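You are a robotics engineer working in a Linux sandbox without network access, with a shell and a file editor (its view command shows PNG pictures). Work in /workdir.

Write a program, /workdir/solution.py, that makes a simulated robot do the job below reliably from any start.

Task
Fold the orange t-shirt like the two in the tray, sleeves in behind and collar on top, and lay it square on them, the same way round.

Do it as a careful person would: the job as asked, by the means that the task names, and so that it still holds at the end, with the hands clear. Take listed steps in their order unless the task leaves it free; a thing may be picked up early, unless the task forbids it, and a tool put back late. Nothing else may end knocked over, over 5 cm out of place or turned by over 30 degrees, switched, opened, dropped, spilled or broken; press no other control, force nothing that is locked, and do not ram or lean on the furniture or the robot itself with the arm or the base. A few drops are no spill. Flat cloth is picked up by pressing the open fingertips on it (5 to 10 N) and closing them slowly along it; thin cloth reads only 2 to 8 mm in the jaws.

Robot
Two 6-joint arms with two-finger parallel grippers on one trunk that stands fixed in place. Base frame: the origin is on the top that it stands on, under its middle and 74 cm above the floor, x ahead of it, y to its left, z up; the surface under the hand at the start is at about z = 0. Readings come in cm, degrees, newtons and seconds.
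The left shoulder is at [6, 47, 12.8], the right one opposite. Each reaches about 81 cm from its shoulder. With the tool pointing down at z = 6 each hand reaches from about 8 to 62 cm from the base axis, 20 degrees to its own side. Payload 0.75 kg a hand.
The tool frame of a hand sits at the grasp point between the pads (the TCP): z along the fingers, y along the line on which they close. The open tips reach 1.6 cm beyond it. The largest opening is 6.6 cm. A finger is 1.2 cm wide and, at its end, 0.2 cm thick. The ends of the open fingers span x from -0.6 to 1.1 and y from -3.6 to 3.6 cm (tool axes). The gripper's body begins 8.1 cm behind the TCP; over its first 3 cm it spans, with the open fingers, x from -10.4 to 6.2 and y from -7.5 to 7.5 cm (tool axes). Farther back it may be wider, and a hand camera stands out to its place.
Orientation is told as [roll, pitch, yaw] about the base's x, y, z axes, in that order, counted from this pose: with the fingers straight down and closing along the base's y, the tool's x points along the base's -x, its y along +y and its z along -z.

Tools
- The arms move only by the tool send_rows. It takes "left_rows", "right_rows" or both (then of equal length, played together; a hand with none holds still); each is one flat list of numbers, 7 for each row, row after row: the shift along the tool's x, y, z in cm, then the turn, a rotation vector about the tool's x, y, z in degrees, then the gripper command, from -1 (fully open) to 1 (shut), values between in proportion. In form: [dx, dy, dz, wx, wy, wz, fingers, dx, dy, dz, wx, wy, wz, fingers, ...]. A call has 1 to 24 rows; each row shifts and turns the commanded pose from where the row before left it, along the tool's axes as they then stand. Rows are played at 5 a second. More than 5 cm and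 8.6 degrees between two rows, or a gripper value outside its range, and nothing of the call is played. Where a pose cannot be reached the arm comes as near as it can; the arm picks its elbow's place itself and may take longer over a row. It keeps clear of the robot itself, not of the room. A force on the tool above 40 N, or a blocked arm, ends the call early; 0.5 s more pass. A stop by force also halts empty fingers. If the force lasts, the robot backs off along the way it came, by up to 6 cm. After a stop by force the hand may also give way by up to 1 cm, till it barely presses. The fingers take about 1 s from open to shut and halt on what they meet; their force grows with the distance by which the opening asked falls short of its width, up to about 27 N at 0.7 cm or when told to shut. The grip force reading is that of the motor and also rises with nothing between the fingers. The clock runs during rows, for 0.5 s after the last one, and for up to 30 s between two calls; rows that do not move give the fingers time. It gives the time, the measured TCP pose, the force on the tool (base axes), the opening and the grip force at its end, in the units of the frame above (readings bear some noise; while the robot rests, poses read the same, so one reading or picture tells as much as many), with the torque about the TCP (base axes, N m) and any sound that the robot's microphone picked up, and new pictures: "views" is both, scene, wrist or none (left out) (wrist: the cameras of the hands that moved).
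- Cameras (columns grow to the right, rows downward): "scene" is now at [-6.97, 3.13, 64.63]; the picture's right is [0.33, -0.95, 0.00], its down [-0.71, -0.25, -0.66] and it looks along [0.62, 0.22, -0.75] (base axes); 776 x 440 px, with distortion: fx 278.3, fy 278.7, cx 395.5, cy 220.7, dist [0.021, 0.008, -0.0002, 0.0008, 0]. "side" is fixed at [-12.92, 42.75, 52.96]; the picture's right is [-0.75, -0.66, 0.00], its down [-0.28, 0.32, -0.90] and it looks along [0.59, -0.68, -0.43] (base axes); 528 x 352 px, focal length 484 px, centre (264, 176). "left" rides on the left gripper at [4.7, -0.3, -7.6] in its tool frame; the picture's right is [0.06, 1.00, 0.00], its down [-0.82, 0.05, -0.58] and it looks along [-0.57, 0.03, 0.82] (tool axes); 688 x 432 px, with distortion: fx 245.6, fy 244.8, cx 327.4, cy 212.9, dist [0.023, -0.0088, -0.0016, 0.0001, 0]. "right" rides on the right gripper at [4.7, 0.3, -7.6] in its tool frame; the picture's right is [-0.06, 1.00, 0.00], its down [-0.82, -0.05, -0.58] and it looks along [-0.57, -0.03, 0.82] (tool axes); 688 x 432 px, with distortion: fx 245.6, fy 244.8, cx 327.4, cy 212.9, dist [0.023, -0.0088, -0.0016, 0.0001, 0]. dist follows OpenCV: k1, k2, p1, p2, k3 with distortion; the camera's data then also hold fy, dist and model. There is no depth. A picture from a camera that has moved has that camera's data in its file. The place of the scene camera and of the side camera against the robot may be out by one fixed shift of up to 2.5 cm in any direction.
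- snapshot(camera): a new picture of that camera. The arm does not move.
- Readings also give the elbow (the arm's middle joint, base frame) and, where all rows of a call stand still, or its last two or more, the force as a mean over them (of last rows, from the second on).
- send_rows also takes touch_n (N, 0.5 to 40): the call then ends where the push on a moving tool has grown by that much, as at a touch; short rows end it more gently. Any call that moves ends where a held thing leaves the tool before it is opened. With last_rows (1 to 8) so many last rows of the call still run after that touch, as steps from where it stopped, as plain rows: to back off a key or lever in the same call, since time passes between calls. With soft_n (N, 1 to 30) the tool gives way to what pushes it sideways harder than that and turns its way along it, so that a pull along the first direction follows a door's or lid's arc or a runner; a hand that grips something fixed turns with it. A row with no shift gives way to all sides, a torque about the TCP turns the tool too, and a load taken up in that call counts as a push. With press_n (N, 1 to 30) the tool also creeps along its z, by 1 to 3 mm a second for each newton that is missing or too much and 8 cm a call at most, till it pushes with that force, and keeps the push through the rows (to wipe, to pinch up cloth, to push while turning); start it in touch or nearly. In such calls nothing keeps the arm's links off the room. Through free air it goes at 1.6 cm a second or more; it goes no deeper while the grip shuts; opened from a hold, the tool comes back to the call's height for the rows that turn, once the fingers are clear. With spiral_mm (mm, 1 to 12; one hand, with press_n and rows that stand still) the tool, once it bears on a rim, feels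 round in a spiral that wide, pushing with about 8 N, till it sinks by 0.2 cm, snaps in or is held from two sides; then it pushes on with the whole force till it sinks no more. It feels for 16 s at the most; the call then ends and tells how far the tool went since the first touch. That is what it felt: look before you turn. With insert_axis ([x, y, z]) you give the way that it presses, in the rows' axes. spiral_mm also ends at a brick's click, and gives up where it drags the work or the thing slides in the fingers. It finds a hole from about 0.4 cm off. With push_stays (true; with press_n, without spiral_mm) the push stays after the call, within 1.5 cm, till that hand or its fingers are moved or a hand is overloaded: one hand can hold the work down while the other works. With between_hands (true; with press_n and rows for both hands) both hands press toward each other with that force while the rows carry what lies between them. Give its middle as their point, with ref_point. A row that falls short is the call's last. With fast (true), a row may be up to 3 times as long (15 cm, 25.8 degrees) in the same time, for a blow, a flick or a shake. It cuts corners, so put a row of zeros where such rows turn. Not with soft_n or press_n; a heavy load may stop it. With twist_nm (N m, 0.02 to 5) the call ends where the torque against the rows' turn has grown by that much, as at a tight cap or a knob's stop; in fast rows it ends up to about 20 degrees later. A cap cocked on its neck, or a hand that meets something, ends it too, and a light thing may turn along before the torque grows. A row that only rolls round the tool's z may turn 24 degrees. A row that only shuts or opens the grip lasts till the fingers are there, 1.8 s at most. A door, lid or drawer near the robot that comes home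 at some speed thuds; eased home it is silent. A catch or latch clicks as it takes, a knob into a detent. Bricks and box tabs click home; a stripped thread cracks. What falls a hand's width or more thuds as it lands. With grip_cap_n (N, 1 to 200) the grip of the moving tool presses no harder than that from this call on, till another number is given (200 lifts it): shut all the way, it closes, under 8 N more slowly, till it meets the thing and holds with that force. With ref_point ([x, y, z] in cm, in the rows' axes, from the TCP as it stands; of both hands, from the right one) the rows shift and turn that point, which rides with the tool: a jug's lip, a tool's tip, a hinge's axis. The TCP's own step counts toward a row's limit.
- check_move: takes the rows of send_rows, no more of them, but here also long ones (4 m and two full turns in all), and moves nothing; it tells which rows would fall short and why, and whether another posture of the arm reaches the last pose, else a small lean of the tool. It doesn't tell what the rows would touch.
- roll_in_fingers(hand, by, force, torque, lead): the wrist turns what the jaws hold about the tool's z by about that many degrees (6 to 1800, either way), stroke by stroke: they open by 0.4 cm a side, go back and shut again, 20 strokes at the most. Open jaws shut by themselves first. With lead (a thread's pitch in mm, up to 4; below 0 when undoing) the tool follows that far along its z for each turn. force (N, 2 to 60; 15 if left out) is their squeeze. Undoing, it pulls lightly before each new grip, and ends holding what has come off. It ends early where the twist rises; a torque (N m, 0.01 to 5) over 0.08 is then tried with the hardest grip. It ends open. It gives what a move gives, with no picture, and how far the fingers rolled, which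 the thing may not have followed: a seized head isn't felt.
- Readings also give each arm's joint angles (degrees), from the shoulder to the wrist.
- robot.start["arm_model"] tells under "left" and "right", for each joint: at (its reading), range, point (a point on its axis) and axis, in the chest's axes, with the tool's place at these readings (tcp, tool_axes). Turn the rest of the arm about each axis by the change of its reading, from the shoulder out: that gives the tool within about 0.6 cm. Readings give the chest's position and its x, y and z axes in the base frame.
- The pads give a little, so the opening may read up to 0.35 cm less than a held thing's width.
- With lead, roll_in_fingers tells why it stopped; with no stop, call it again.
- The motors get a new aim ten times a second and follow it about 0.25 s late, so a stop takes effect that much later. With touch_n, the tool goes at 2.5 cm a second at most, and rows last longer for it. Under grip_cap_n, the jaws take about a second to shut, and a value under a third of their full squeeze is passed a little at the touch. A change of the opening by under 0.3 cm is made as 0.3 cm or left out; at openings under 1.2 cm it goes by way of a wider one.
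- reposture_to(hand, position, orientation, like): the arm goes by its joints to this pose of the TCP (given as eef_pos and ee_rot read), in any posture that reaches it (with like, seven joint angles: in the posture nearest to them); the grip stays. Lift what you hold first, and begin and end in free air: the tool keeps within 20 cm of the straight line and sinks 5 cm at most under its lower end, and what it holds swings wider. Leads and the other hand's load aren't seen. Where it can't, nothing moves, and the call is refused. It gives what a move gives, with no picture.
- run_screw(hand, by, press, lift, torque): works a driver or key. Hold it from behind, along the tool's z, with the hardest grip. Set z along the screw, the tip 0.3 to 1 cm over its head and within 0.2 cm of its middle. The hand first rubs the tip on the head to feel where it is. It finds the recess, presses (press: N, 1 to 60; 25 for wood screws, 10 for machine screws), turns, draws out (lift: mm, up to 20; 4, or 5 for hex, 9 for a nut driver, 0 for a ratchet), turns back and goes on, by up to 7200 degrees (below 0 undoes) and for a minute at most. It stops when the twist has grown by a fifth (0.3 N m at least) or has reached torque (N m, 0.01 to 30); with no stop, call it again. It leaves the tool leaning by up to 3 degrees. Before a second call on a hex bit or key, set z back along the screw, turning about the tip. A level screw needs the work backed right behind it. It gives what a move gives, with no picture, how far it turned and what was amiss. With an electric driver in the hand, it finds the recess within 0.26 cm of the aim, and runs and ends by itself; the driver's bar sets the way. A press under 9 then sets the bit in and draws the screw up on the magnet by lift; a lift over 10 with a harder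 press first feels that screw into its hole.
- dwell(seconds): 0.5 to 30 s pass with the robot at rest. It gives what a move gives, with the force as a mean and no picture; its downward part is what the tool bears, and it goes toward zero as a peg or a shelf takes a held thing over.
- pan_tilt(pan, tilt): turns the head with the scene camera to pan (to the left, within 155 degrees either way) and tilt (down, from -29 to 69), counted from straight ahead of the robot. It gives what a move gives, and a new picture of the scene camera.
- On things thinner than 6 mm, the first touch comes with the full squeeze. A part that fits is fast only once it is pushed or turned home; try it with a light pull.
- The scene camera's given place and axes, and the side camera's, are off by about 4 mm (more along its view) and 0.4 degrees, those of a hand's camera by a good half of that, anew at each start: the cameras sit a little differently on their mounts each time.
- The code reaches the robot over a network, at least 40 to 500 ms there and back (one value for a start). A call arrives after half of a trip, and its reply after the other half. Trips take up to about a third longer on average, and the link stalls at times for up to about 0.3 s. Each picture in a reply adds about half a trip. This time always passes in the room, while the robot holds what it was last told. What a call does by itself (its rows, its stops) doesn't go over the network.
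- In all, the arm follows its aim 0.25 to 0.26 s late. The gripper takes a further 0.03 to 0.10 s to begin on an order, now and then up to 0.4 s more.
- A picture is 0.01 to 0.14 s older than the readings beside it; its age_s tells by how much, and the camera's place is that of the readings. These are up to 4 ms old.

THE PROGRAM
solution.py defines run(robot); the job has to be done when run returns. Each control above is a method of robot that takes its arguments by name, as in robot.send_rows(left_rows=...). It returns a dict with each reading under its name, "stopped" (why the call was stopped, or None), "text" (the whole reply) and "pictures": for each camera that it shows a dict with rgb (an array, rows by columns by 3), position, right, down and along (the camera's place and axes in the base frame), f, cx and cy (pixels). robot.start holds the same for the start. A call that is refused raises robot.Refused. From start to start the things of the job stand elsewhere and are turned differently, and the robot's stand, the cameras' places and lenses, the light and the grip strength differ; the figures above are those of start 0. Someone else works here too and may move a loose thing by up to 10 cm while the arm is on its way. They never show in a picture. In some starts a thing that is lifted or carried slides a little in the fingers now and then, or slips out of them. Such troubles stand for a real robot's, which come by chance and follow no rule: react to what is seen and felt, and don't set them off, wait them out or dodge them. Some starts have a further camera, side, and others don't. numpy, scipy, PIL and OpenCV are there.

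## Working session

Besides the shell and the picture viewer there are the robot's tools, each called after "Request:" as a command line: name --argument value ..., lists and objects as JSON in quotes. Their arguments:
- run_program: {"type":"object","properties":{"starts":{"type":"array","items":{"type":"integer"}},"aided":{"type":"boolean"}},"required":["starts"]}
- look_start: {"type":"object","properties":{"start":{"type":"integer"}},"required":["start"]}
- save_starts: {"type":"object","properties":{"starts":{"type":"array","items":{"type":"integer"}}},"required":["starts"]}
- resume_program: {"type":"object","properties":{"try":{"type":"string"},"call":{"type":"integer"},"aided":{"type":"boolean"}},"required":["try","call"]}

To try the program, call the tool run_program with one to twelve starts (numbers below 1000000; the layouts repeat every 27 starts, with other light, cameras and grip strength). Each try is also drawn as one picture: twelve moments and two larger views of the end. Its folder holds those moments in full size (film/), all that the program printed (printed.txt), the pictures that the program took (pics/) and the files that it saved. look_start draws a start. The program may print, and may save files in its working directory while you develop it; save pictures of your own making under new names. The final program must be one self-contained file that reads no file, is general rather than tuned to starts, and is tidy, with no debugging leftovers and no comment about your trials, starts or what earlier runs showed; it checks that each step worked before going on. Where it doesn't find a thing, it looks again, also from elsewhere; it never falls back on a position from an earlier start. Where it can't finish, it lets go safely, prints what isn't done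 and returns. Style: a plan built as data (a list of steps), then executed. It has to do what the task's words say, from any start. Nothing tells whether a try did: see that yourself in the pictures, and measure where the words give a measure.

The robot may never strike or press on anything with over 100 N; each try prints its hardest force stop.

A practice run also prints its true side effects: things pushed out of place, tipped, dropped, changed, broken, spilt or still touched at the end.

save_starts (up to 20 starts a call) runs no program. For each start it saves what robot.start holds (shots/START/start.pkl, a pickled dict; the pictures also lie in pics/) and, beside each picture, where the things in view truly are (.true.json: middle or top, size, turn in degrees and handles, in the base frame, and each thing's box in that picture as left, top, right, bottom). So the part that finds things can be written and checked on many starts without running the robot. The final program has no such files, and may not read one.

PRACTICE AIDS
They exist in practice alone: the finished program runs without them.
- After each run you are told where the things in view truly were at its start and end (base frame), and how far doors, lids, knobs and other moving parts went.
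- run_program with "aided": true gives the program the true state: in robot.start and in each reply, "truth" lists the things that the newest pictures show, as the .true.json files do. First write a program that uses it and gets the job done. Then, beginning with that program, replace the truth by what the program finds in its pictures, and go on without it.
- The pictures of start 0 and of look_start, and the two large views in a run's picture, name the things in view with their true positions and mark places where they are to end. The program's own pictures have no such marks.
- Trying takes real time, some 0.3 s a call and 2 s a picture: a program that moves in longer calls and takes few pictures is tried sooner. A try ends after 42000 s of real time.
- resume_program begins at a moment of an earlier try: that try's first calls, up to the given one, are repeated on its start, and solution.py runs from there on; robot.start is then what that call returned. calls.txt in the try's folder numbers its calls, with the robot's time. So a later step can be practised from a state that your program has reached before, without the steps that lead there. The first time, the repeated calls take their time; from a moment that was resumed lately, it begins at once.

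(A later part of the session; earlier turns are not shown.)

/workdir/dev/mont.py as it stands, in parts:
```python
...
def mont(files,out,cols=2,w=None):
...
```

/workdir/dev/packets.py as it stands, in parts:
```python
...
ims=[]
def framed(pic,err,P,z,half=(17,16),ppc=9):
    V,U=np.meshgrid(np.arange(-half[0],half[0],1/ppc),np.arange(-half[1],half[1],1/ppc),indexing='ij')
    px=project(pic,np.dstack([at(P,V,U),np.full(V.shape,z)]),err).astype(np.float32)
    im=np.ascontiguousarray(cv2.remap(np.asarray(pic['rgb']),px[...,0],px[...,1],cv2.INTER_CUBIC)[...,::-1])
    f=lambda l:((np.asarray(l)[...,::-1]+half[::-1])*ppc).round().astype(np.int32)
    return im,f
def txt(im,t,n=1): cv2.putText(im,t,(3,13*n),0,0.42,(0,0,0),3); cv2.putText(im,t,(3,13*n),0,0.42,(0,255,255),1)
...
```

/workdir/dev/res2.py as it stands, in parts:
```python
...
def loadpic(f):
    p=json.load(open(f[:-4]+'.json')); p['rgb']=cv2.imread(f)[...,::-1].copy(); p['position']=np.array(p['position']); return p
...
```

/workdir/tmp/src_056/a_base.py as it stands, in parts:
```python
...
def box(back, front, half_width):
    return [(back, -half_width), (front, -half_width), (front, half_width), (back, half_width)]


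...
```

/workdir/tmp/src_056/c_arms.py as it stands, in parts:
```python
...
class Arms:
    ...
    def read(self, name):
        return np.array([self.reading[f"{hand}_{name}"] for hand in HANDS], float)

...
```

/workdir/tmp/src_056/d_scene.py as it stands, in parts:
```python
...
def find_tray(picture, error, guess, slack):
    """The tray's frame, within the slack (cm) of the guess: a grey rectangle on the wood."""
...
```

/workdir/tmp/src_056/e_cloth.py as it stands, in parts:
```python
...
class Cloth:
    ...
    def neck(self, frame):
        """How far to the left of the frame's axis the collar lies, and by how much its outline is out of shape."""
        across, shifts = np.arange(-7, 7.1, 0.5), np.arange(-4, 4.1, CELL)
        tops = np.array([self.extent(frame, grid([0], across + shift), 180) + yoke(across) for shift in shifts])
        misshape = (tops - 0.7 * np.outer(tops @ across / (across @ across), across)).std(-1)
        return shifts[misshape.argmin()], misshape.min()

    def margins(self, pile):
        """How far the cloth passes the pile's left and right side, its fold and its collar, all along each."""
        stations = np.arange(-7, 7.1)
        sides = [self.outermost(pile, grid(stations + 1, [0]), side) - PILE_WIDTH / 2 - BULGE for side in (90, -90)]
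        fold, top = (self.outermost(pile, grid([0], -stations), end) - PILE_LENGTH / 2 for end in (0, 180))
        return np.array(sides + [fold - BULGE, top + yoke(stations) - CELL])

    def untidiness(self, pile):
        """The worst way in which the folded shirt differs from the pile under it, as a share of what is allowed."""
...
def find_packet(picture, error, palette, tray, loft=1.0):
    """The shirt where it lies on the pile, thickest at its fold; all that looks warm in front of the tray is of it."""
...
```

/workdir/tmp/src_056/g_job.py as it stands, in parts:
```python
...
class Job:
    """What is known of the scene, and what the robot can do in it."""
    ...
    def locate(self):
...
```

Request:
run_program --starts '[485,489,499,486,492,495,498,501,503,505,507,509]' --aided false

```text
start 485: the program ran to its end; ended at 1331 s after 560 calls; force stops 1, the hardest at 43 N; side effects: none; picture: runs/056_start485/film.png
truly, at the start (base frame, cm): orange t-shirt middle [15.1, 15.2, 3.4], its own corners (two of the hem, then the upper outer ends) [[11.4, 11.8, 0.1], [14.5, 17.7, 0.1], [16.5, 24.5, 0.1], [15.4, 7.2, 0.1]], the middle of its top edge [15.4, 18.5, 6.2], 18% lying open; folded green t-shirt middle [8.0, -23.8, 3.5], turned -92.0 degrees; folded blue t-shirt middle [9.0, -23.4, 1.4], turned -94.0 degrees; ironing tray middle [7.3, -23.3, 0.7], turned -93.0 degrees
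truly, at the end (base frame, cm): orange t-shirt middle [6.6, -25.1, 6.0], its own corners (two of the hem, then the upper outer ends) [[15.7, -25.1, 4.7], [13.2, -27.1, 4.7], [7.4, -20.8, 6.7], [8.2, -30.0, 5.5]], the middle of its top edge [17.8, -25.2, 5.0], 26% lying open; folded green t-shirt middle [7.5, -24.6, 3.5], turned -94.0 degrees; folded blue t-shirt middle [8.5, -24.5, 1.4], turned -97.0 degrees; ironing tray middle [7.0, -24.2, 0.7], turned -95.0 degrees
Setback while trying to draw the tray within reach of both hands: a hand fell short of its place
Setback while trying to open the shirt out until its hem shows: a hand has no hold on the shirt
Setback while trying to have the middle of the table free: a hand fell short of its place
Setback while trying to spread the shirt, front up: stopped in row 11 (right hand): the force on the tool passed its limit at 43 N (the readings are from after the stop) (hand on the other arm); the commanded pose is now the measured one
Setback while trying to spread the shirt, front up: a hand has no hold on the shirt
The shirt lies folded on the pile, and the tray is in its place.

start 489: the program ran to its end; ended at 308 s after 124 calls; force stops 0; side effects: none; picture: runs/056_start489/film.png
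truly, at the start (base frame, cm): orange t-shirt middle [7.7, -22.7, 3.4], its own corners (two of the hem, then the upper outer ends) [[11.5, -19.4, 0.1], [8.3, -25.2, 0.1], [6.1, -32.0, 0.1], [7.5, -14.8, 0.1]], the middle of its top edge [7.4, -26.0, 6.2], 18% lying open
truly, at the end (base frame, cm): orange t-shirt middle [28.8, 8.1, 5.7], its own corners (two of the hem, then the upper outer ends) [[20.8, 12.4, 5.4], [29.8, 14.1, 5.8], [23.1, 9.7, 5.5], [30.0, 10.5, 4.7]], the middle of its top edge [20.5, 17.4, 4.7], 30% lying open; folded green t-shirt middle [27.6, 9.0, 3.5], turned 33.0 degrees; folded blue t-shirt middle [26.8, 9.4, 1.4], turned 31.0 degrees
Setback while trying to open the shirt out until its hem shows: a hand fell short of its place
Setback while trying to draw the tray within reach of both hands: a hand fell short of its place
The shirt lies folded on the pile, and the tray is in its place.

start 499: the program ran to its end; ended at 453 s after 152 calls; force stops 0; side effects: none; picture: runs/056_start499/film.png
truly, at the start (base frame, cm): orange t-shirt middle [37.4, -10.7, 3.4], its own corners (two of the hem, then the upper outer ends) [[33.8, -7.2, 0.1], [39.9, -9.9, 0.1], [46.8, -11.6, 0.1], [29.5, -11.4, 0.1]], the middle of its top edge [40.7, -10.8, 6.2], 18% lying open; folded green t-shirt middle [13.1, 22.6, 3.5], turned 136.0 degrees; folded blue t-shirt middle [12.7, 21.5, 1.4], turned 134.0 degrees; ironing tray middle [14.0, 22.7, 0.7], turned 135.0 degrees
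truly, at the end (base frame, cm): orange t-shirt middle [15.1, 22.5, 5.7], its own corners (two of the hem, then the upper outer ends) [[9.6, 12.7, 4.8], [11.4, 17.1, 4.9], [17.9, 19.6, 4.7], [9.8, 23.7, 5.5]], the middle of its top edge [6.7, 14.2, 5.0], 28% lying open; folded green t-shirt middle [14.3, 21.8, 3.5], turned 137.0 degrees; folded blue t-shirt middle [13.9, 20.8, 1.4], turned 134.0 degrees; ironing tray middle [15.1, 22.0, 0.7], turned 135.0 degrees
Setback while trying to open the shirt out until its hem shows: a hand has no hold on the shirt
The shirt lies folded on the pile, and the tray is in its place.

start 486: the program ran to its end; ended at 168 s after 59 calls; force stops 0; side effects: none; picture: runs/056_start486/film.png
truly, at the start (base frame, cm): orange t-shirt middle [31.6, -2.0, 3.4], its own corners (two of the hem, then the upper outer ends) [[34.9, 1.8, 0.1], [32.6, -4.4, 0.1], [31.4, -11.4, 0.1], [30.4, 5.8, 0.1]], the middle of its top edge [31.8, -5.3, 6.2], 18% lying open; folded green t-shirt middle [35.6, 38.9, 3.5], turned 86.0 degrees; folded blue t-shirt middle [34.6, 38.9, 1.4], turned 84.0 degrees; ironing tray middle [36.3, 38.4, 0.7], turned 85.0 degrees
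truly, at the end (base frame, cm): orange t-shirt middle [36.5, 38.9, 5.7], its own corners (two of the hem, then the upper outer ends) [[27.3, 38.0, 5.1], [28.3, 41.2, 4.7], [36.8, 36.5, 4.7], [34.0, 41.5, 5.9]], the middle of its top edge [25.5, 40.1, 5.1], 29% lying open; folded green t-shirt middle [35.6, 39.1, 3.5], turned 84.0 degrees; folded blue t-shirt middle [34.6, 39.2, 1.4], turned 82.0 degrees; ironing tray middle [36.1, 38.5, 0.7], turned 83.0 degrees
The shirt lies folded on the pile, and the tray is in its place.

start 492: the program ran to its end; ended at 174 s after 68 calls; force stops 0; side effects: none; picture: runs/056_start492/film.png
truly, at the start (base frame, cm): orange t-shirt middle [27.5, 0.1, 3.4], its own corners (two of the hem, then the upper outer ends) [[29.6, 4.7, 0.1], [29.1, -1.9, 0.1], [29.9, -9.0, 0.1], [24.2, 7.3, 0.1]], the middle of its top edge [28.6, -3.0, 6.2], 18% lying open; folded green t-shirt middle [36.2, 35.8, 3.5], turned 83.0 degrees; folded blue t-shirt middle [35.2, 36.0, 1.4], turned 81.0 degrees; ironing tray middle [36.8, 35.3, 0.7], turned 82.0 degrees
truly, at the end (base frame, cm): orange t-shirt middle [38.2, 35.3, 5.8], its own corners (two of the hem, then the upper outer ends) [[30.8, 32.5, 5.4], [31.1, 35.4, 4.7], [39.0, 31.1, 4.7], [34.4, 36.4, 5.8]], the middle of its top edge [26.7, 36.2, 4.9], 28% lying open; folded green t-shirt middle [37.0, 35.5, 3.5], turned 84.0 degrees; folded blue t-shirt middle [36.0, 35.6, 1.4], turned 81.0 degrees; ironing tray middle [37.6, 34.9, 0.7], turned 83.0 degrees
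The shirt lies folded on the pile, and the tray is in its place.

start 495: the program ran to its end; ended at 206 s after 79 calls; force stops 0; side effects: none; picture: runs/056_start495/film.png
truly, at the start (base frame, cm): orange t-shirt middle [39.3, -2.4, 3.4], its own corners (two of the hem, then the upper outer ends) [[41.2, 2.3, 0.1], [41.0, -4.3, 0.1], [42.1, -11.4, 0.1], [35.7, 4.7, 0.1]], the middle of its top edge [40.5, -5.4, 6.2], 18% lying open; folded green t-shirt middle [34.8, 41.9, 3.5], turned 78.0 degrees; folded blue t-shirt middle [33.8, 41.8, 1.4], turned 75.0 degrees; ironing tray middle [35.3, 41.3, 0.7], turned 77.0 degrees
truly, at the end (base frame, cm): orange t-shirt middle [36.4, 42.4, 5.6], its own corners (two of the hem, then the upper outer ends) [[28.5, 43.7, 5.1], [31.0, 45.6, 5.0], [37.3, 38.9, 4.7], [33.1, 47.2, 5.5]], the middle of its top edge [24.0, 44.3, 4.7], 31% lying open; folded green t-shirt middle [34.8, 42.3, 3.5], turned 77.0 degrees; folded blue t-shirt middle [33.9, 42.2, 1.4], turned 74.0 degrees; ironing tray middle [35.2, 41.8, 0.7], turned 75.0 degrees
The shirt lies folded on the pile, and the tray is in its place.

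start 498: the program ran to its end; ended at 179 s after 72 calls; force stops 0; side effects: none; picture: runs/056_start498/film.png
truly, at the start (base frame, cm): orange t-shirt middle [37.8, -5.2, 3.4], its own corners (two of the hem, then the upper outer ends) [[41.3, -1.5, 0.1], [38.7, -7.7, 0.1], [37.2, -14.6, 0.1], [36.9, 2.7, 0.1]], the middle of its top edge [37.9, -8.5, 6.2], 18% lying open; folded green t-shirt middle [30.9, 37.5, 3.5], turned 89.0 degrees; folded blue t-shirt middle [29.9, 37.6, 1.4], turned 87.0 degrees; ironing tray middle [31.6, 37.0, 0.7], turned 88.0 degrees
truly, at the end (base frame, cm): orange t-shirt middle [34.0, 37.7, 5.7], its own corners (two of the hem, then the upper outer ends) [[27.0, 38.1, 5.0], [23.8, 41.6, 4.7], [31.7, 32.5, 4.7], [31.1, 40.6, 5.5]], the middle of its top edge [22.6, 38.8, 4.8], 28% lying open; folded green t-shirt middle [32.6, 37.4, 3.5], turned 85.0 degrees; folded blue t-shirt middle [31.6, 37.6, 1.4], turned 82.0 degrees; ironing tray middle [33.2, 36.9, 0.7], turned 84.0 degrees
The shirt lies folded on the pile, and the tray is in its place.

start 501: the program ran to its end; ended at 207 s after 77 calls; force stops 0; side effects: none; picture: runs/056_start501/film.png
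truly, at the start (base frame, cm): orange t-shirt middle [33.1, -7.6, 3.4], its own corners (two of the hem, then the upper outer ends) [[34.1, -2.7, 0.1], [35.1, -9.3, 0.1], [37.4, -16.0, 0.1], [28.2, -1.3, 0.1]], the middle of its top edge [34.8, -10.4, 6.2], 18% lying open; folded green t-shirt middle [29.7, 30.1, 3.5], turned 84.0 degrees; folded blue t-shirt middle [28.7, 30.4, 1.4], turned 81.0 degrees; ironing tray middle [30.3, 29.6, 0.7], turned 82.0 degrees
truly, at the end (base frame, cm): orange t-shirt middle [31.9, 31.0, 5.8], its own corners (two of the hem, then the upper outer ends) [[22.5, 30.5, 5.6], [25.3, 34.0, 5.3], [31.5, 29.4, 4.6], [29.9, 35.1, 6.1]], the middle of its top edge [20.7, 32.9, 4.8], 29% lying open; folded green t-shirt middle [30.8, 30.3, 3.5], turned 84.0 degrees; folded blue t-shirt middle [29.8, 30.5, 1.4], turned 81.0 degrees; ironing tray middle [31.2, 29.8, 0.7], turned 83.0 degrees
The shirt lies folded on the pile, and the tray is in its place.

start 503: the program ran to its end; ended at 182 s after 66 calls; force stops 0; side effects: none; picture: runs/056_start503/film.png
truly, at the start (base frame, cm): orange t-shirt middle [37.2, -8.1, 3.4], its own corners (two of the hem, then the upper outer ends) [[37.2, -3.0, 0.1], [39.5, -9.3, 0.1], [43.3, -15.3, 0.1], [31.1, -3.0, 0.1]], the middle of its top edge [39.5, -10.5, 6.2], 18% lying open; folded green t-shirt middle [38.5, 32.0, 3.5], turned 96.0 degrees; folded blue t-shirt middle [37.3, 31.3, 1.4], turned 94.0 degrees; ironing tray middle [39.2, 31.6, 0.7], turned 95.0 degrees
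truly, at the end (base frame, cm): orange t-shirt middle [39.2, 30.6, 5.8], its own corners (two of the hem, then the upper outer ends) [[31.5, 26.6, 4.9], [31.5, 31.7, 5.0], [38.4, 26.8, 4.7], [34.3, 31.6, 5.3]], the middle of its top edge [27.8, 28.6, 4.7], 30% lying open; folded green t-shirt middle [38.4, 30.1, 3.5], turned 103.0 degrees; folded blue t-shirt middle [37.4, 28.9, 1.4], turned 101.0 degrees; ironing tray middle [39.1, 29.8, 0.7], turned 102.0 degrees
The shirt lies folded on the pile, and the tray is in its place.

start 505: the program ran to its end; ended at 182 s after 73 calls; force stops 0; side effects: none; picture: runs/056_start505/film.png
truly, at the start (base frame, cm): orange t-shirt middle [32.4, -3.8, 3.4], its own corners (two of the hem, then the upper outer ends) [[33.3, 1.2, 0.1], [34.5, -5.4, 0.1], [37.0, -12.0, 0.1], [27.3, 2.3, 0.1]], the middle of its top edge [34.2, -6.6, 6.2], 18% lying open; folded green t-shirt middle [37.4, 36.4, 3.5], turned 89.0 degrees; folded blue t-shirt middle [36.3, 36.7, 1.4], turned 86.0 degrees; ironing tray middle [38.0, 35.9, 0.7], turned 88.0 degrees
truly, at the end (base frame, cm): orange t-shirt middle [38.3, 35.1, 5.6], its own corners (two of the hem, then the upper outer ends) [[29.8, 29.2, 4.7], [29.5, 35.7, 4.7], [37.0, 33.6, 5.3], [36.8, 37.9, 5.5]], the middle of its top edge [27.0, 33.5, 4.7], 29% lying open; folded green t-shirt middle [37.5, 34.9, 3.5], turned 94.0 degrees; folded blue t-shirt middle [36.5, 34.6, 1.4], turned 92.0 degrees; ironing tray middle [38.1, 34.4, 0.7], turned 93.0 degrees
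The shirt lies folded on the pile, and the tray is in its place.

start 507: the program ran to its end; ended at 199 s after 73 calls; force stops 0; side effects: none; picture: runs/056_start507/film.png
truly, at the start (base frame, cm): orange t-shirt middle [31.9, -0.5, 3.4], its own corners (two of the hem, then the upper outer ends) [[34.6, 3.7, 0.1], [33.1, -2.8, 0.1], [32.9, -9.9, 0.1], [29.6, 7.1, 0.1]], the middle of its top edge [32.5, -3.7, 6.2], 18% lying open; folded green t-shirt middle [32.2, 32.8, 3.5], turned 81.0 degrees; folded blue t-shirt middle [31.3, 33.1, 1.4], turned 78.0 degrees; ironing tray middle [32.8, 32.2, 0.7], turned 79.0 degrees
truly, at the end (base frame, cm): orange t-shirt middle [33.9, 32.8, 6.0], its own corners (two of the hem, then the upper outer ends) [[26.4, 31.7, 6.1], [25.5, 34.0, 5.0], [31.6, 28.2, 4.7], [33.8, 36.9, 6.3]], the middle of its top edge [23.1, 35.8, 4.9], 26% lying open; folded green t-shirt middle [32.4, 33.1, 3.5], turned 78.0 degrees; folded blue t-shirt middle [31.5, 33.5, 1.4], turned 76.0 degrees; ironing tray middle [32.9, 32.5, 0.7], turned 77.0 degrees
The shirt lies folded on the pile, and the tray is in its place.

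start 509: the program ran to its end; ended at 159 s after 63 calls; force stops 0; side effects: none; picture: runs/056_start509/film.png
truly, at the start (base frame, cm): orange t-shirt middle [23.1, -1.7, 3.4], its own corners (two of the hem, then the upper outer ends) [[25.4, 2.9, 0.1], [24.6, -3.8, 0.1], [25.1, -10.9, 0.1], [20.0, 5.7, 0.1]], the middle of its top edge [24.0, -4.8, 6.2], 18% lying open; folded green t-shirt middle [32.7, 32.8, 3.5], turned 74.0 degrees; folded blue t-shirt middle [31.7, 33.1, 1.4], turned 71.0 degrees; ironing tray middle [33.2, 32.2, 0.7], turned 72.0 degrees
truly, at the end (base frame, cm): orange t-shirt middle [32.3, 32.1, 5.8], its own corners (two of the hem, then the upper outer ends) [[23.4, 33.7, 4.7], [25.5, 37.5, 4.7], [30.7, 29.2, 4.7], [30.0, 34.9, 6.5]], the middle of its top edge [21.5, 33.8, 4.7], 28% lying open; folded green t-shirt middle [31.6, 31.9, 3.5], turned 79.0 degrees; folded blue t-shirt middle [30.7, 32.3, 1.4], turned 76.0 degrees; ironing tray middle [32.3, 31.3, 0.7], turned 77.0 degrees
The shirt lies folded on the pile, and the tray is in its place.
```

```bash
cd /workdir && timeout 550 python3 dev/seen.py 056 2>&1 | tail -40
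```

```text
485 105 untidy 0.87 L,R,fold,top [ 1.1 -1.   0.1  0.8] max [ 2.  -0.4  1.1  1.7] min [ 0.6 -1.8 -1.8 -0.8] neck [0.25 0.61]
485 295 untidy 2.10 L,R,fold,top [0.7 0.5 2.1 2.4] max [1.2 1.  3.6 3.2] min [-0.3 -0.5  0.4  1.5] neck [0.75 0.39]
485 574 untidy 0.55 L,R,fold,top [ 0.5 -1.  -0.4  0.6] max [ 1.2  0.2 -0.1  2. ] min [-0.4 -1.6 -1.8 -0.5] neck [0.   0.28]
486 63 untidy 0.40 L,R,fold,top [-0.  -0.5 -0.3  0.4] max [0.2 0.2 0.2 0.7] min [-0.3 -0.8 -0.5 -0.2] neck [-0.25  0.28]
489 137 untidy 0.68 L,R,fold,top [ 0.9 -0.6  0.2  0.9] max [ 1.4 -0.1  0.7  1.5] min [ 0.7 -1.1 -0.4  0.2] neck [-1.    0.16]
492 74 untidy 0.34 L,R,fold,top [ 0.5 -0.5 -0.4  0.4] max [ 0.9 -0.  -0.1  0.9] min [-0.4 -0.6 -0.5 -0.1] neck [0.75 0.19]
495 85 untidy 0.66 L,R,fold,top [0.7 0.1 0.1 1.2] max [1.1 0.5 0.7 1.4] min [ 0.1 -0.1 -0.6  0.7] neck [0.   0.19]
498 75 untidy 0.45 L,R,fold,top [ 0.6 -1.  -0.3  0.3] max [ 0.9 -0.4  0.4  0.8] min [-0.1 -1.4 -0.9 -0.7] neck [1.   0.19]
499 162 untidy 0.72 L,R,fold,top [-0.4  0.1  0.1  0.5] max [-0.3  0.4  1.4  1. ] min [-0.9 -0.3 -1.  -0.6] neck [0.25 0.22]
501 70 untidy 0.91 L,R,fold,top [ 0.5 -0.8 -0.1  0.5] max [ 0.7 -0.   0.4  1.1] min [ 0.2 -1.3 -0.5 -0.4] neck [2.   0.27]
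501 90 untidy 2.15 L,R,fold,top [ 4.2 -0.6  0.7 -1.7] max [ 5.5  2.7  1.1 -1.2] min [ 3.4 -1.1  0.5 -3.3] neck [-1.5   0.36]
503 71 untidy 0.70 L,R,fold,top [ 0.7  0.1 -0.1  0.4] max [1.1 0.9 2.  1.7] min [-0.  -0.3 -0.6 -0.2] neck [1.25 0.23]
505 77 untidy 0.51 L,R,fold,top [ 0.4  0.5 -0.5 -0.1] max [0.6 0.9 0.6 0.7] min [-0.  -0.  -1.  -0.6] neck [-0.5   0.23]
507 78 untidy 0.58 L,R,fold,top [-0.3 -0.9  0.1  0. ] max [0.1 0.1 0.4 0.4] min [-0.6 -1.8 -1.8 -0.7] neck [1.   0.17]
509 67 untidy 0.58 L,R,fold,top [ 0.5 -0.3 -1.4  0.6] max [ 0.6  0.1 -0.6  1.5] min [ 0.1 -0.4 -1.8 -0.1] neck [-0.25  0.23]
```

View /workdir/tmp/m.png

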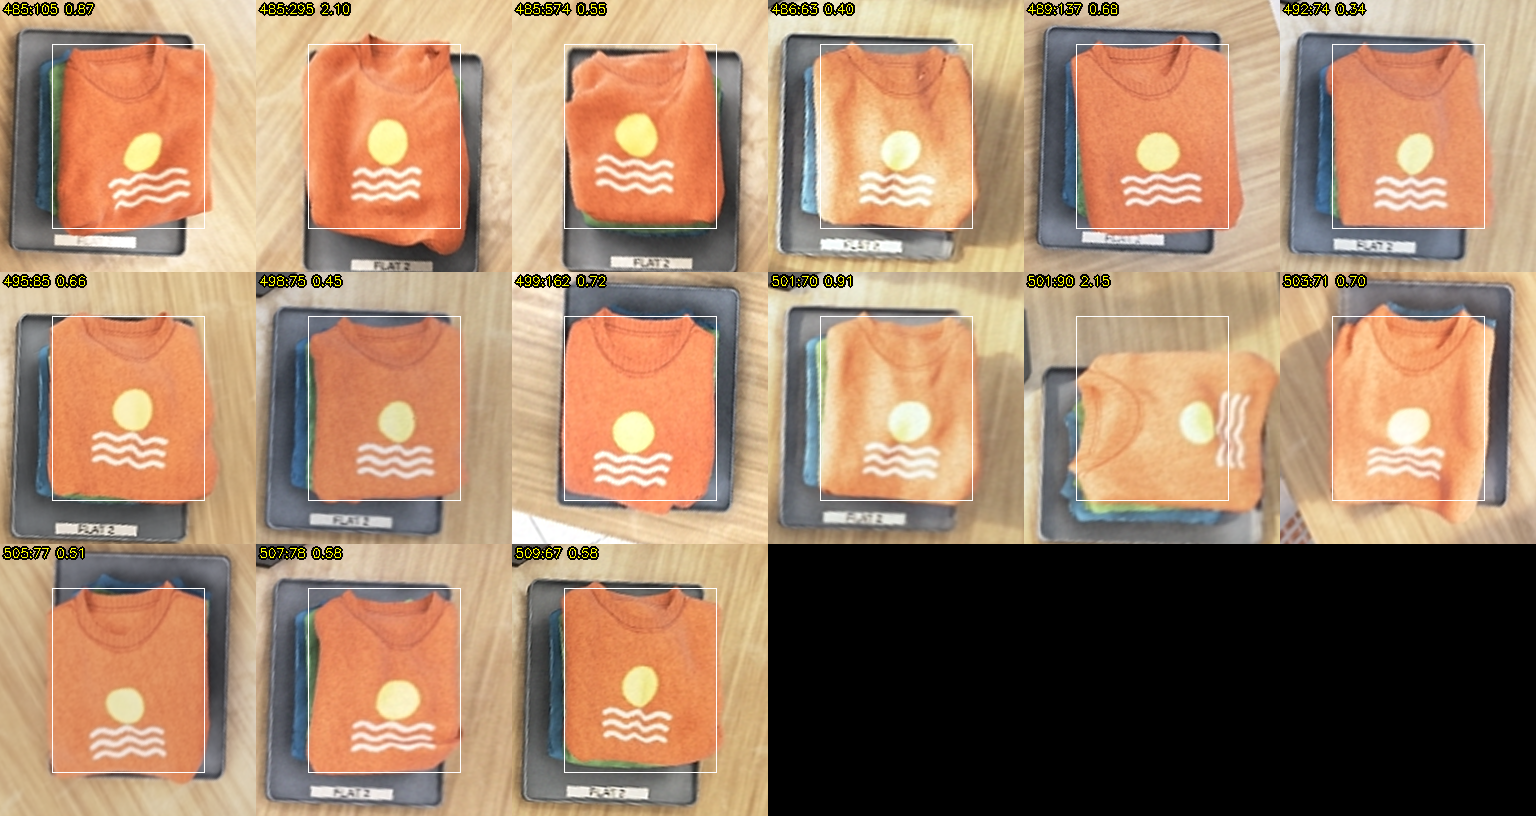

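```bash
cd /workdir && md5sum solution.py && cat > tmp/t56.py <<'E'
import numpy as np
D={485:([6.6,-25.1],[[15.7,-25.1],[13.2,-27.1],[7.4,-20.8],[8.2,-30.0]],[17.8,-25.2],[7.5,-24.6],-94,26),
489:([28.8,8.1],[[20.8,12.4],[29.8,14.1],[23.1,9.7],[30.0,10.5]],[20.5,17.4],[27.6,9.0],33,30),
499:([15.1,22.5],[[9.6,12.7],[11.4,17.1],[17.9,19.6],[9.8,23.7]],[6.7,14.2],[14.3,21.8],137,28),
486:([36.5,38.9],[[27.3,38.0],[28.3,41.2],[36.8,36.5],[34.0,41.5]],[25.5,40.1],[35.6,39.1],84,29),
492:([38.2,35.3],[[30.8,32.5],[31.1,35.4],[39.0,31.1],[34.4,36.4]],[26.7,36.2],[37.0,35.5],84,28),
495:([36.4,42.4],[[28.5,43.7],[31.0,45.6],[37.3,38.9],[33.1,47.2]],[24.0,44.3],[34.8,42.3],77,31),
498:([34.0,37.7],[[27.0,38.1],[23.8,41.6],[31.7,32.5],[31.1,40.6]],[22.6,38.8],[32.6,37.4],85,28),
501:([31.9,31.0],[[22.5,30.5],[25.3,34.0],[31.5,29.4],[29.9,35.1]],[20.7,32.9],[30.8,30.3],84,29),
503:([39.2,30.6],[[31.5,26.6],[31.5,31.7],[38.4,26.8],[34.3,31.6]],[27.8,28.6],[38.4,30.1],103,30),
505:([38.3,35.1],[[29.8,29.2],[29.5,35.7],[37.0,33.6],[36.8,37.9]],[27.0,33.5],[37.5,34.9],94,29),
507:([33.9,32.8],[[26.4,31.7],[25.5,34.0],[31.6,28.2],[33.8,36.9]],[23.1,35.8],[32.4,33.1],78,26),
509:([32.3,32.1],[[23.4,33.7],[25.5,37.5],[30.7,29.2],[30.0,34.9]],[21.5,33.8],[31.6,31.9],79,28)}
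for s,(m,c,n,g,y,o) in D.items():
    a=np.radians(y-90); R=np.array([[np.cos(a),np.sin(a)],[-np.sin(a),np.cos(a)]]); L=lambda p:((np.array(p)-g)@R.T).round(1)
    print(s,'middle',L(m),'neck',L(n),'corners',L(c).tolist(),o)
E
python3 tmp/t56.py; ls runs/056_start501 runs/056_start501/film
```

```text
f148137bef6c56f33263cd2cbcc665d1  solution.py
485 middle [0.9 0.6] neck [-10.3  -0.1] corners [[-8.2, -0.1], [-5.9, 2.1], [0.4, -3.8], [-1.1, 5.3]] 26
489 middle [1.4 0.5] neck [-10.9  -1.4] corners [[-6.6, -3.9], [-3.1, 4.6], [-3.0, -3.4], [0.0, 2.8]] 30
499 middle [ 1.1 -0.1] neck [-10.7   0.4] corners [[-9.9, -2.8], [-5.4, -1.1], [0.8, -4.1], [-1.7, 4.6]] 28
486 middle [ 0.9 -0.1] neck [-10.1  -0.1] corners [[-8.1, -2.0], [-7.5, 1.3], [1.5, -2.5], [-1.8, 2.2]] 29
492 middle [ 1.2 -0.1] neck [-10.3  -0.4] corners [[-5.9, -3.6], [-5.9, -0.7], [2.4, -4.2], [-2.7, 0.6]] 28
495 middle [1.5 0.5] neck [-11.   -0.5] corners [[-6.5, -0.1], [-4.4, 2.4], [3.2, -2.8], [-2.8, 4.4]] 31
498 middle [1.4 0.4] neck [-10.1   0.5] corners [[-5.6, 0.2], [-9.1, 3.4], [-0.5, -5.0], [-1.8, 3.1]] 28
501 middle [1.  0.8] neck [-10.3   1.5] corners [[-8.3, -0.7], [-5.9, 3.1], [0.8, -0.8], [-1.4, 4.7]] 29
503 middle [0.9 0.3] neck [-10.7   0.9] corners [[-7.5, -1.9], [-6.4, 3.1], [-0.7, -3.2], [-3.7, 2.4]] 30
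505 middle [0.8 0.1] neck [-10.6  -0.7] corners [[-8.1, -5.1], [-7.9, 1.4], [-0.6, -1.3], [-0.5, 3.0]] 29
507 middle [1.5 0. ] neck [-9.7  0.7] corners [[-5.6, -2.6], [-6.9, -0.6], [0.2, -5.0], [0.6, 4.0]] 26
509 middle [0.6 0.3] neck [-10.3  -0.1] corners [[-8.4, 0.2], [-7.1, 4.3], [-0.4, -2.8], [-2.1, 2.6]] 28
runs/056_start501:
calls.txt
film
film.png
pics
printed.txt
solution.py

runs/056_start501/film:
00_0s.png
01_16s.png
02_32s.png
03_45s.png
04_65s.png
05_85s.png
06_103s.png
07_125s.png
08_146s.png
09_163s.png
10_185s.png
11_207s.png
```

View /workdir/runs/056_start501/film.png

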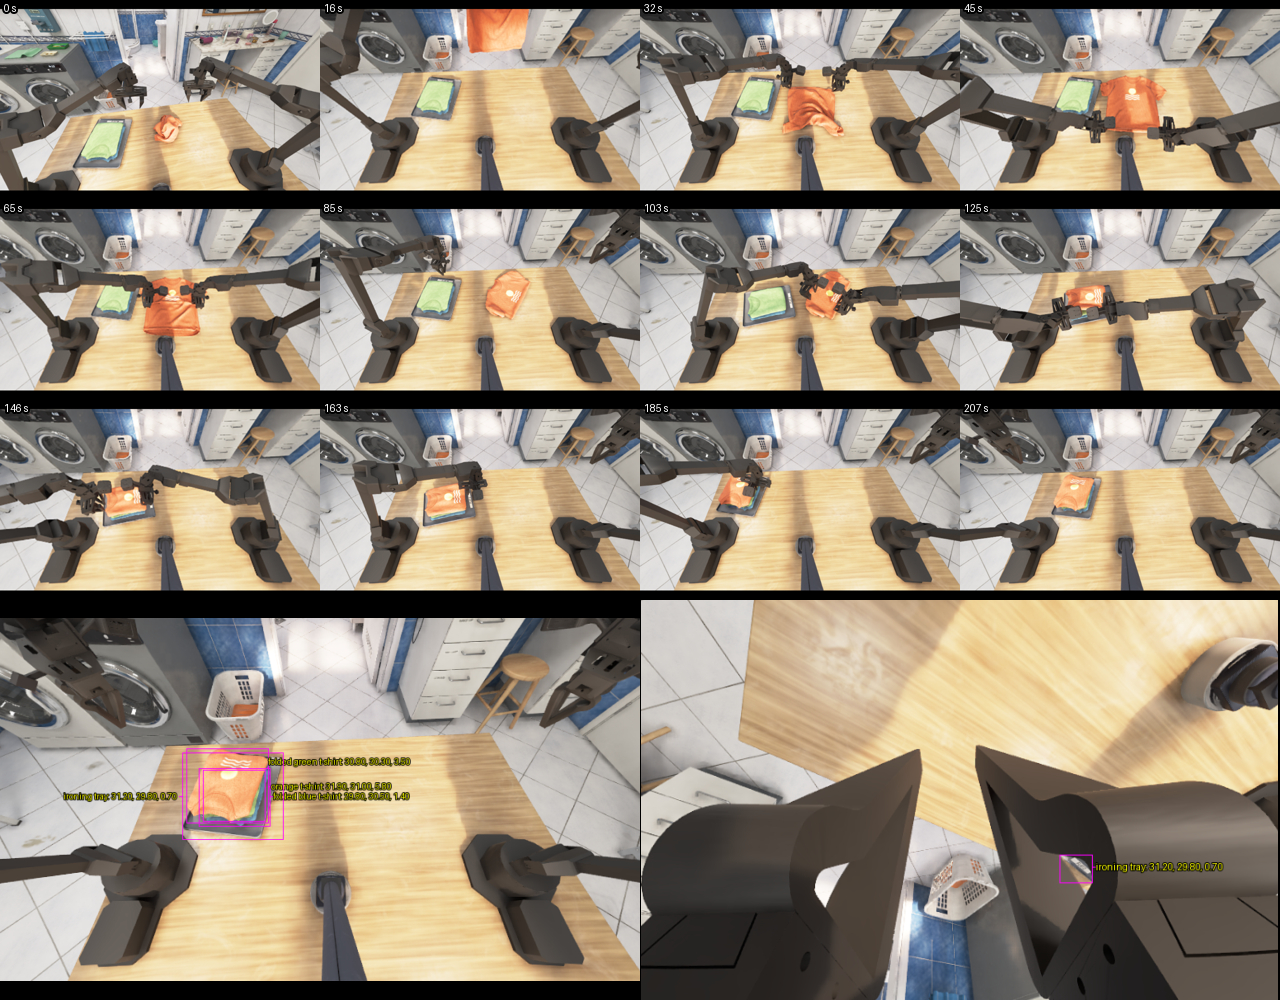

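View /workdir/runs/056_start485/film.png

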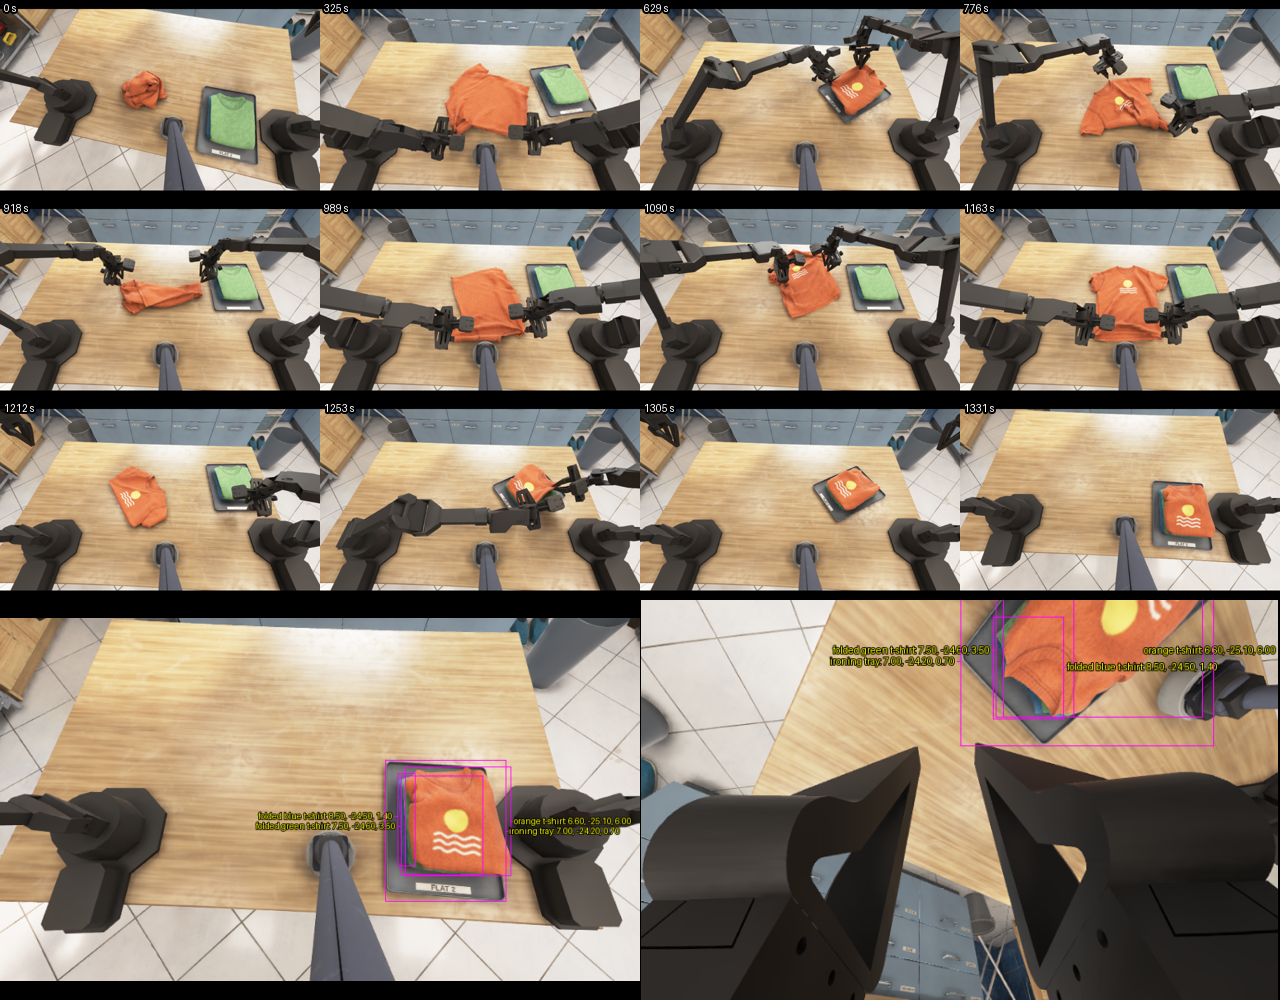

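```bash
cd /workdir && cat dev/seen.py; ls runs/056_start485/pics | tail -8
```

```text
# usage: seen.py RUN [starts] [--story] : judges clean runs from their pics/ alone
__name__='x'
exec(open('/workdir/dev/packets.py').read())
import argparse
ap=argparse.ArgumentParser(); ap.add_argument('run'); ap.add_argument('starts',nargs='*'); ap.add_argument('--story',action='store_true'); ap.add_argument('--ppc',type=float,default=2.2); ap.add_argument('--cols',type=int,default=0); ap.add_argument('--box',default='0,62,-38,52'); ap.add_argument('--range',default='0,9999'); ap.add_argument('--final',action='store_true')
A=ap.parse_args(); ims=[]
ds=[f'/workdir/runs/{A.run}_start{s}' for s in A.starts] or sorted(glob.glob(f'/workdir/runs/{A.run}_start*'),key=lambda d:int(d.split('start')[1]))
num=lambda f:int(os.path.basename(f).split('_')[0])
def parked(pic,err):
    im=from_above(pic,err,0); return area((im.max(-1)<95)&(norm(MAP-(30,0))<20))<250 and area((im.max(-1)<95)&(off_box(np.r_[32.,-30,0],MAP,(8,10))<0))<30
for d in ds:
    s=d.split('start')[1]; fs=sorted(glob.glob(d+'/pics/*_scene.png'),key=num)[1:]
    job=Job.__new__(Job); job.tray=job.home=job.pile_in_tray=job.error=job.cloth=None; job.surveyed=job.tray_taken=False
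    for f in fs:
        job.picture=loadpic(f)
        if job.locate(): break
    err=job.error
    if A.story:
        lo,hi=map(int,A.range.split(','))
        ims+=[Canvas(from_above(loadpic(f),err,.7),*map(float,A.box.split(',')),A.ppc,f'{s}:{num(f)}').im for f in fs if lo<=num(f)<=hi]; continue
    job.tray_taken=True; first=True; nums=[num(f) for f in fs]
    for f in fs:
        pic=job.picture=loadpic(f)
        if num(f)+1 not in nums and num(f)+2 not in nums and f!=fs[-1]: continue
        job.locate()
        if not job.on_pile(): first=True; continue
        if not first: continue
        first=False
        P=job.pile(); c=job.cloth; m=c.margins(P)
        print(s,num(f),'untidy %.2f'%c.untidiness(P),'L,R,fold,top',np.median(m,-1).round(1),'max',m.max(-1).round(1),'min',m.min(-1).round(1),'neck',np.round(c.neck(P),2))
        im,g=framed(pic,err,P,5.9,ppc=8); cv2.polylines(im,[g(box(-11.45,11.45,9.45))],True,(255,255,255),1); txt(im,f'{s}:{num(f)} {c.untidiness(P):.2f}'); ims.append(im)
mont(ims,'/workdir/tmp/m.png',A.cols or (8 if A.story else 6))
565_scene.json
565_scene.png
574_scene.json
574_scene.png
575_scene.json
575_scene.png
585_scene.json
585_scene.png
```

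```bash
cd /workdir && cat > tmp/end56.py <<'E'
__name__='x'
exec(open('/workdir/dev/packets.py').read())
src=open('/workdir/tmp/t56.py').read().split('for s,')[0]; exec(src)
num=lambda f:int(os.path.basename(f).split('_')[0]); ims=[]
for s,(m_,c_,n_,g_,y_,o_) in D.items():
    fs=sorted(glob.glob(f'/workdir/runs/056_start{s}/pics/*_scene.png'),key=num)[1:]
    job=Job.__new__(Job); job.tray=job.home=job.pile_in_tray=job.error=job.cloth=None; job.surveyed=job.tray_taken=False
    for f in fs:
        job.picture=loadpic(f)
        if job.locate(): break
    pic=loadpic(fs[-1]); P=np.r_[g_,y_-90.]
    tray=find_tray(pic,job.error,P,3.2)
    c=find_packet(pic,job.error,job.palette,P if tray is None else tray); m=c.margins(P)
    print(s,num(fs[-1]),'untidy %.2f'%c.untidiness(P),'L,R,fold,top',np.median(m,-1).round(1),'max',m.max(-1).round(1),'min',m.min(-1).round(1),'neck',np.round(c.neck(P),2))
    im,g=framed(pic,job.error,P,5.7,ppc=11); cv2.polylines(im,[g(box(-11.45,11.45,9.45))],True,(255,255,255),1); cv2.polylines(im,[g(box(-13.95,13.95,11.95))],True,(255,0,255),1); txt(im,f'{s}'); ims.append(im)
mont(ims,'/workdir/tmp/end56.png',4)
E
python3 tmp/end56.py
```

```text
485 585 untidy 0.60 L,R,fold,top [ 0.4 -1.3 -0.   0. ] max [ 1.  -1.   0.1  0.8] min [ 0.1 -1.9 -1.3 -1.5] neck [0.25 0.24]
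489 144 untidy 0.65 L,R,fold,top [ 0.9 -0.6  0.5  0.8] max [ 1.6 -0.   0.7  1.7] min [ 0.7 -1.3 -0.4  0. ] neck [-1.25  0.23]
499 171 untidy 0.93 L,R,fold,top [-0.1 -0.1  0.2  0.4] max [-0.  -0.   1.6  0.8] min [-0.4 -0.4 -1.4 -0.2] neck [0.5  0.22]
486 72 untidy 0.50 L,R,fold,top [ 0.1  0.4 -1.3  0.2] max [ 0.2  0.6 -0.8  0.4] min [-0.   0.1 -1.6 -0.3] neck [0.  0.2]
492 82 untidy 0.56 L,R,fold,top [ 0.2 -0.5 -0.8 -0. ] max [ 0.7  0.2 -0.1  0.4] min [-0.6 -0.8 -0.9 -1.2] neck [-0.25  0.39]
495 94 untidy 0.72 L,R,fold,top [ 1.4 -0.  -0.6  0.8] max [1.7 0.6 0.1 1.3] min [ 0.4 -0.3 -0.8 -0.6] neck [0.25 0.43]
498 87 untidy 0.40 L,R,fold,top [ 0.6 -1.   0.2 -0. ] max [ 0.7 -0.5  0.9  0.2] min [-0.  -1.1  0.1 -1. ] neck [0.75 0.2 ]
501 90 untidy 0.57 L,R,fold,top [ 0.5 -0.5 -0.9  0. ] max [0.7 0.4 1.1 1.3] min [ 0.2 -1.3 -1.3 -0.4] neck [1.25 0.25]
503 80 untidy 0.64 L,R,fold,top [ 0.2 -0.4 -0.4  1.1] max [0.4 0.1 2.1 1.7] min [-0.4 -0.5 -1.   0. ] neck [1.   0.18]
505 87 untidy 0.56 L,R,fold,top [ 0.7 -0.  -0.8  0.3] max [1.  0.2 0.4 1.3] min [ 0.5 -0.1 -1.  -0.6] neck [-0.5   0.33]
507 87 untidy 0.69 L,R,fold,top [ 0.1 -1.4  0.1 -0.5] max [ 0.1 -0.   0.4 -0.1] min [-0.1 -1.9 -0.8 -1.9] neck [1.25 0.26]
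509 76 untidy 0.50 L,R,fold,top [ 0.7 -0.4 -1.3  0.3] max [ 1.  -0.  -1.   1.1] min [ 0.6 -0.5 -1.8 -0.6] neck [-0.25  0.28]
```

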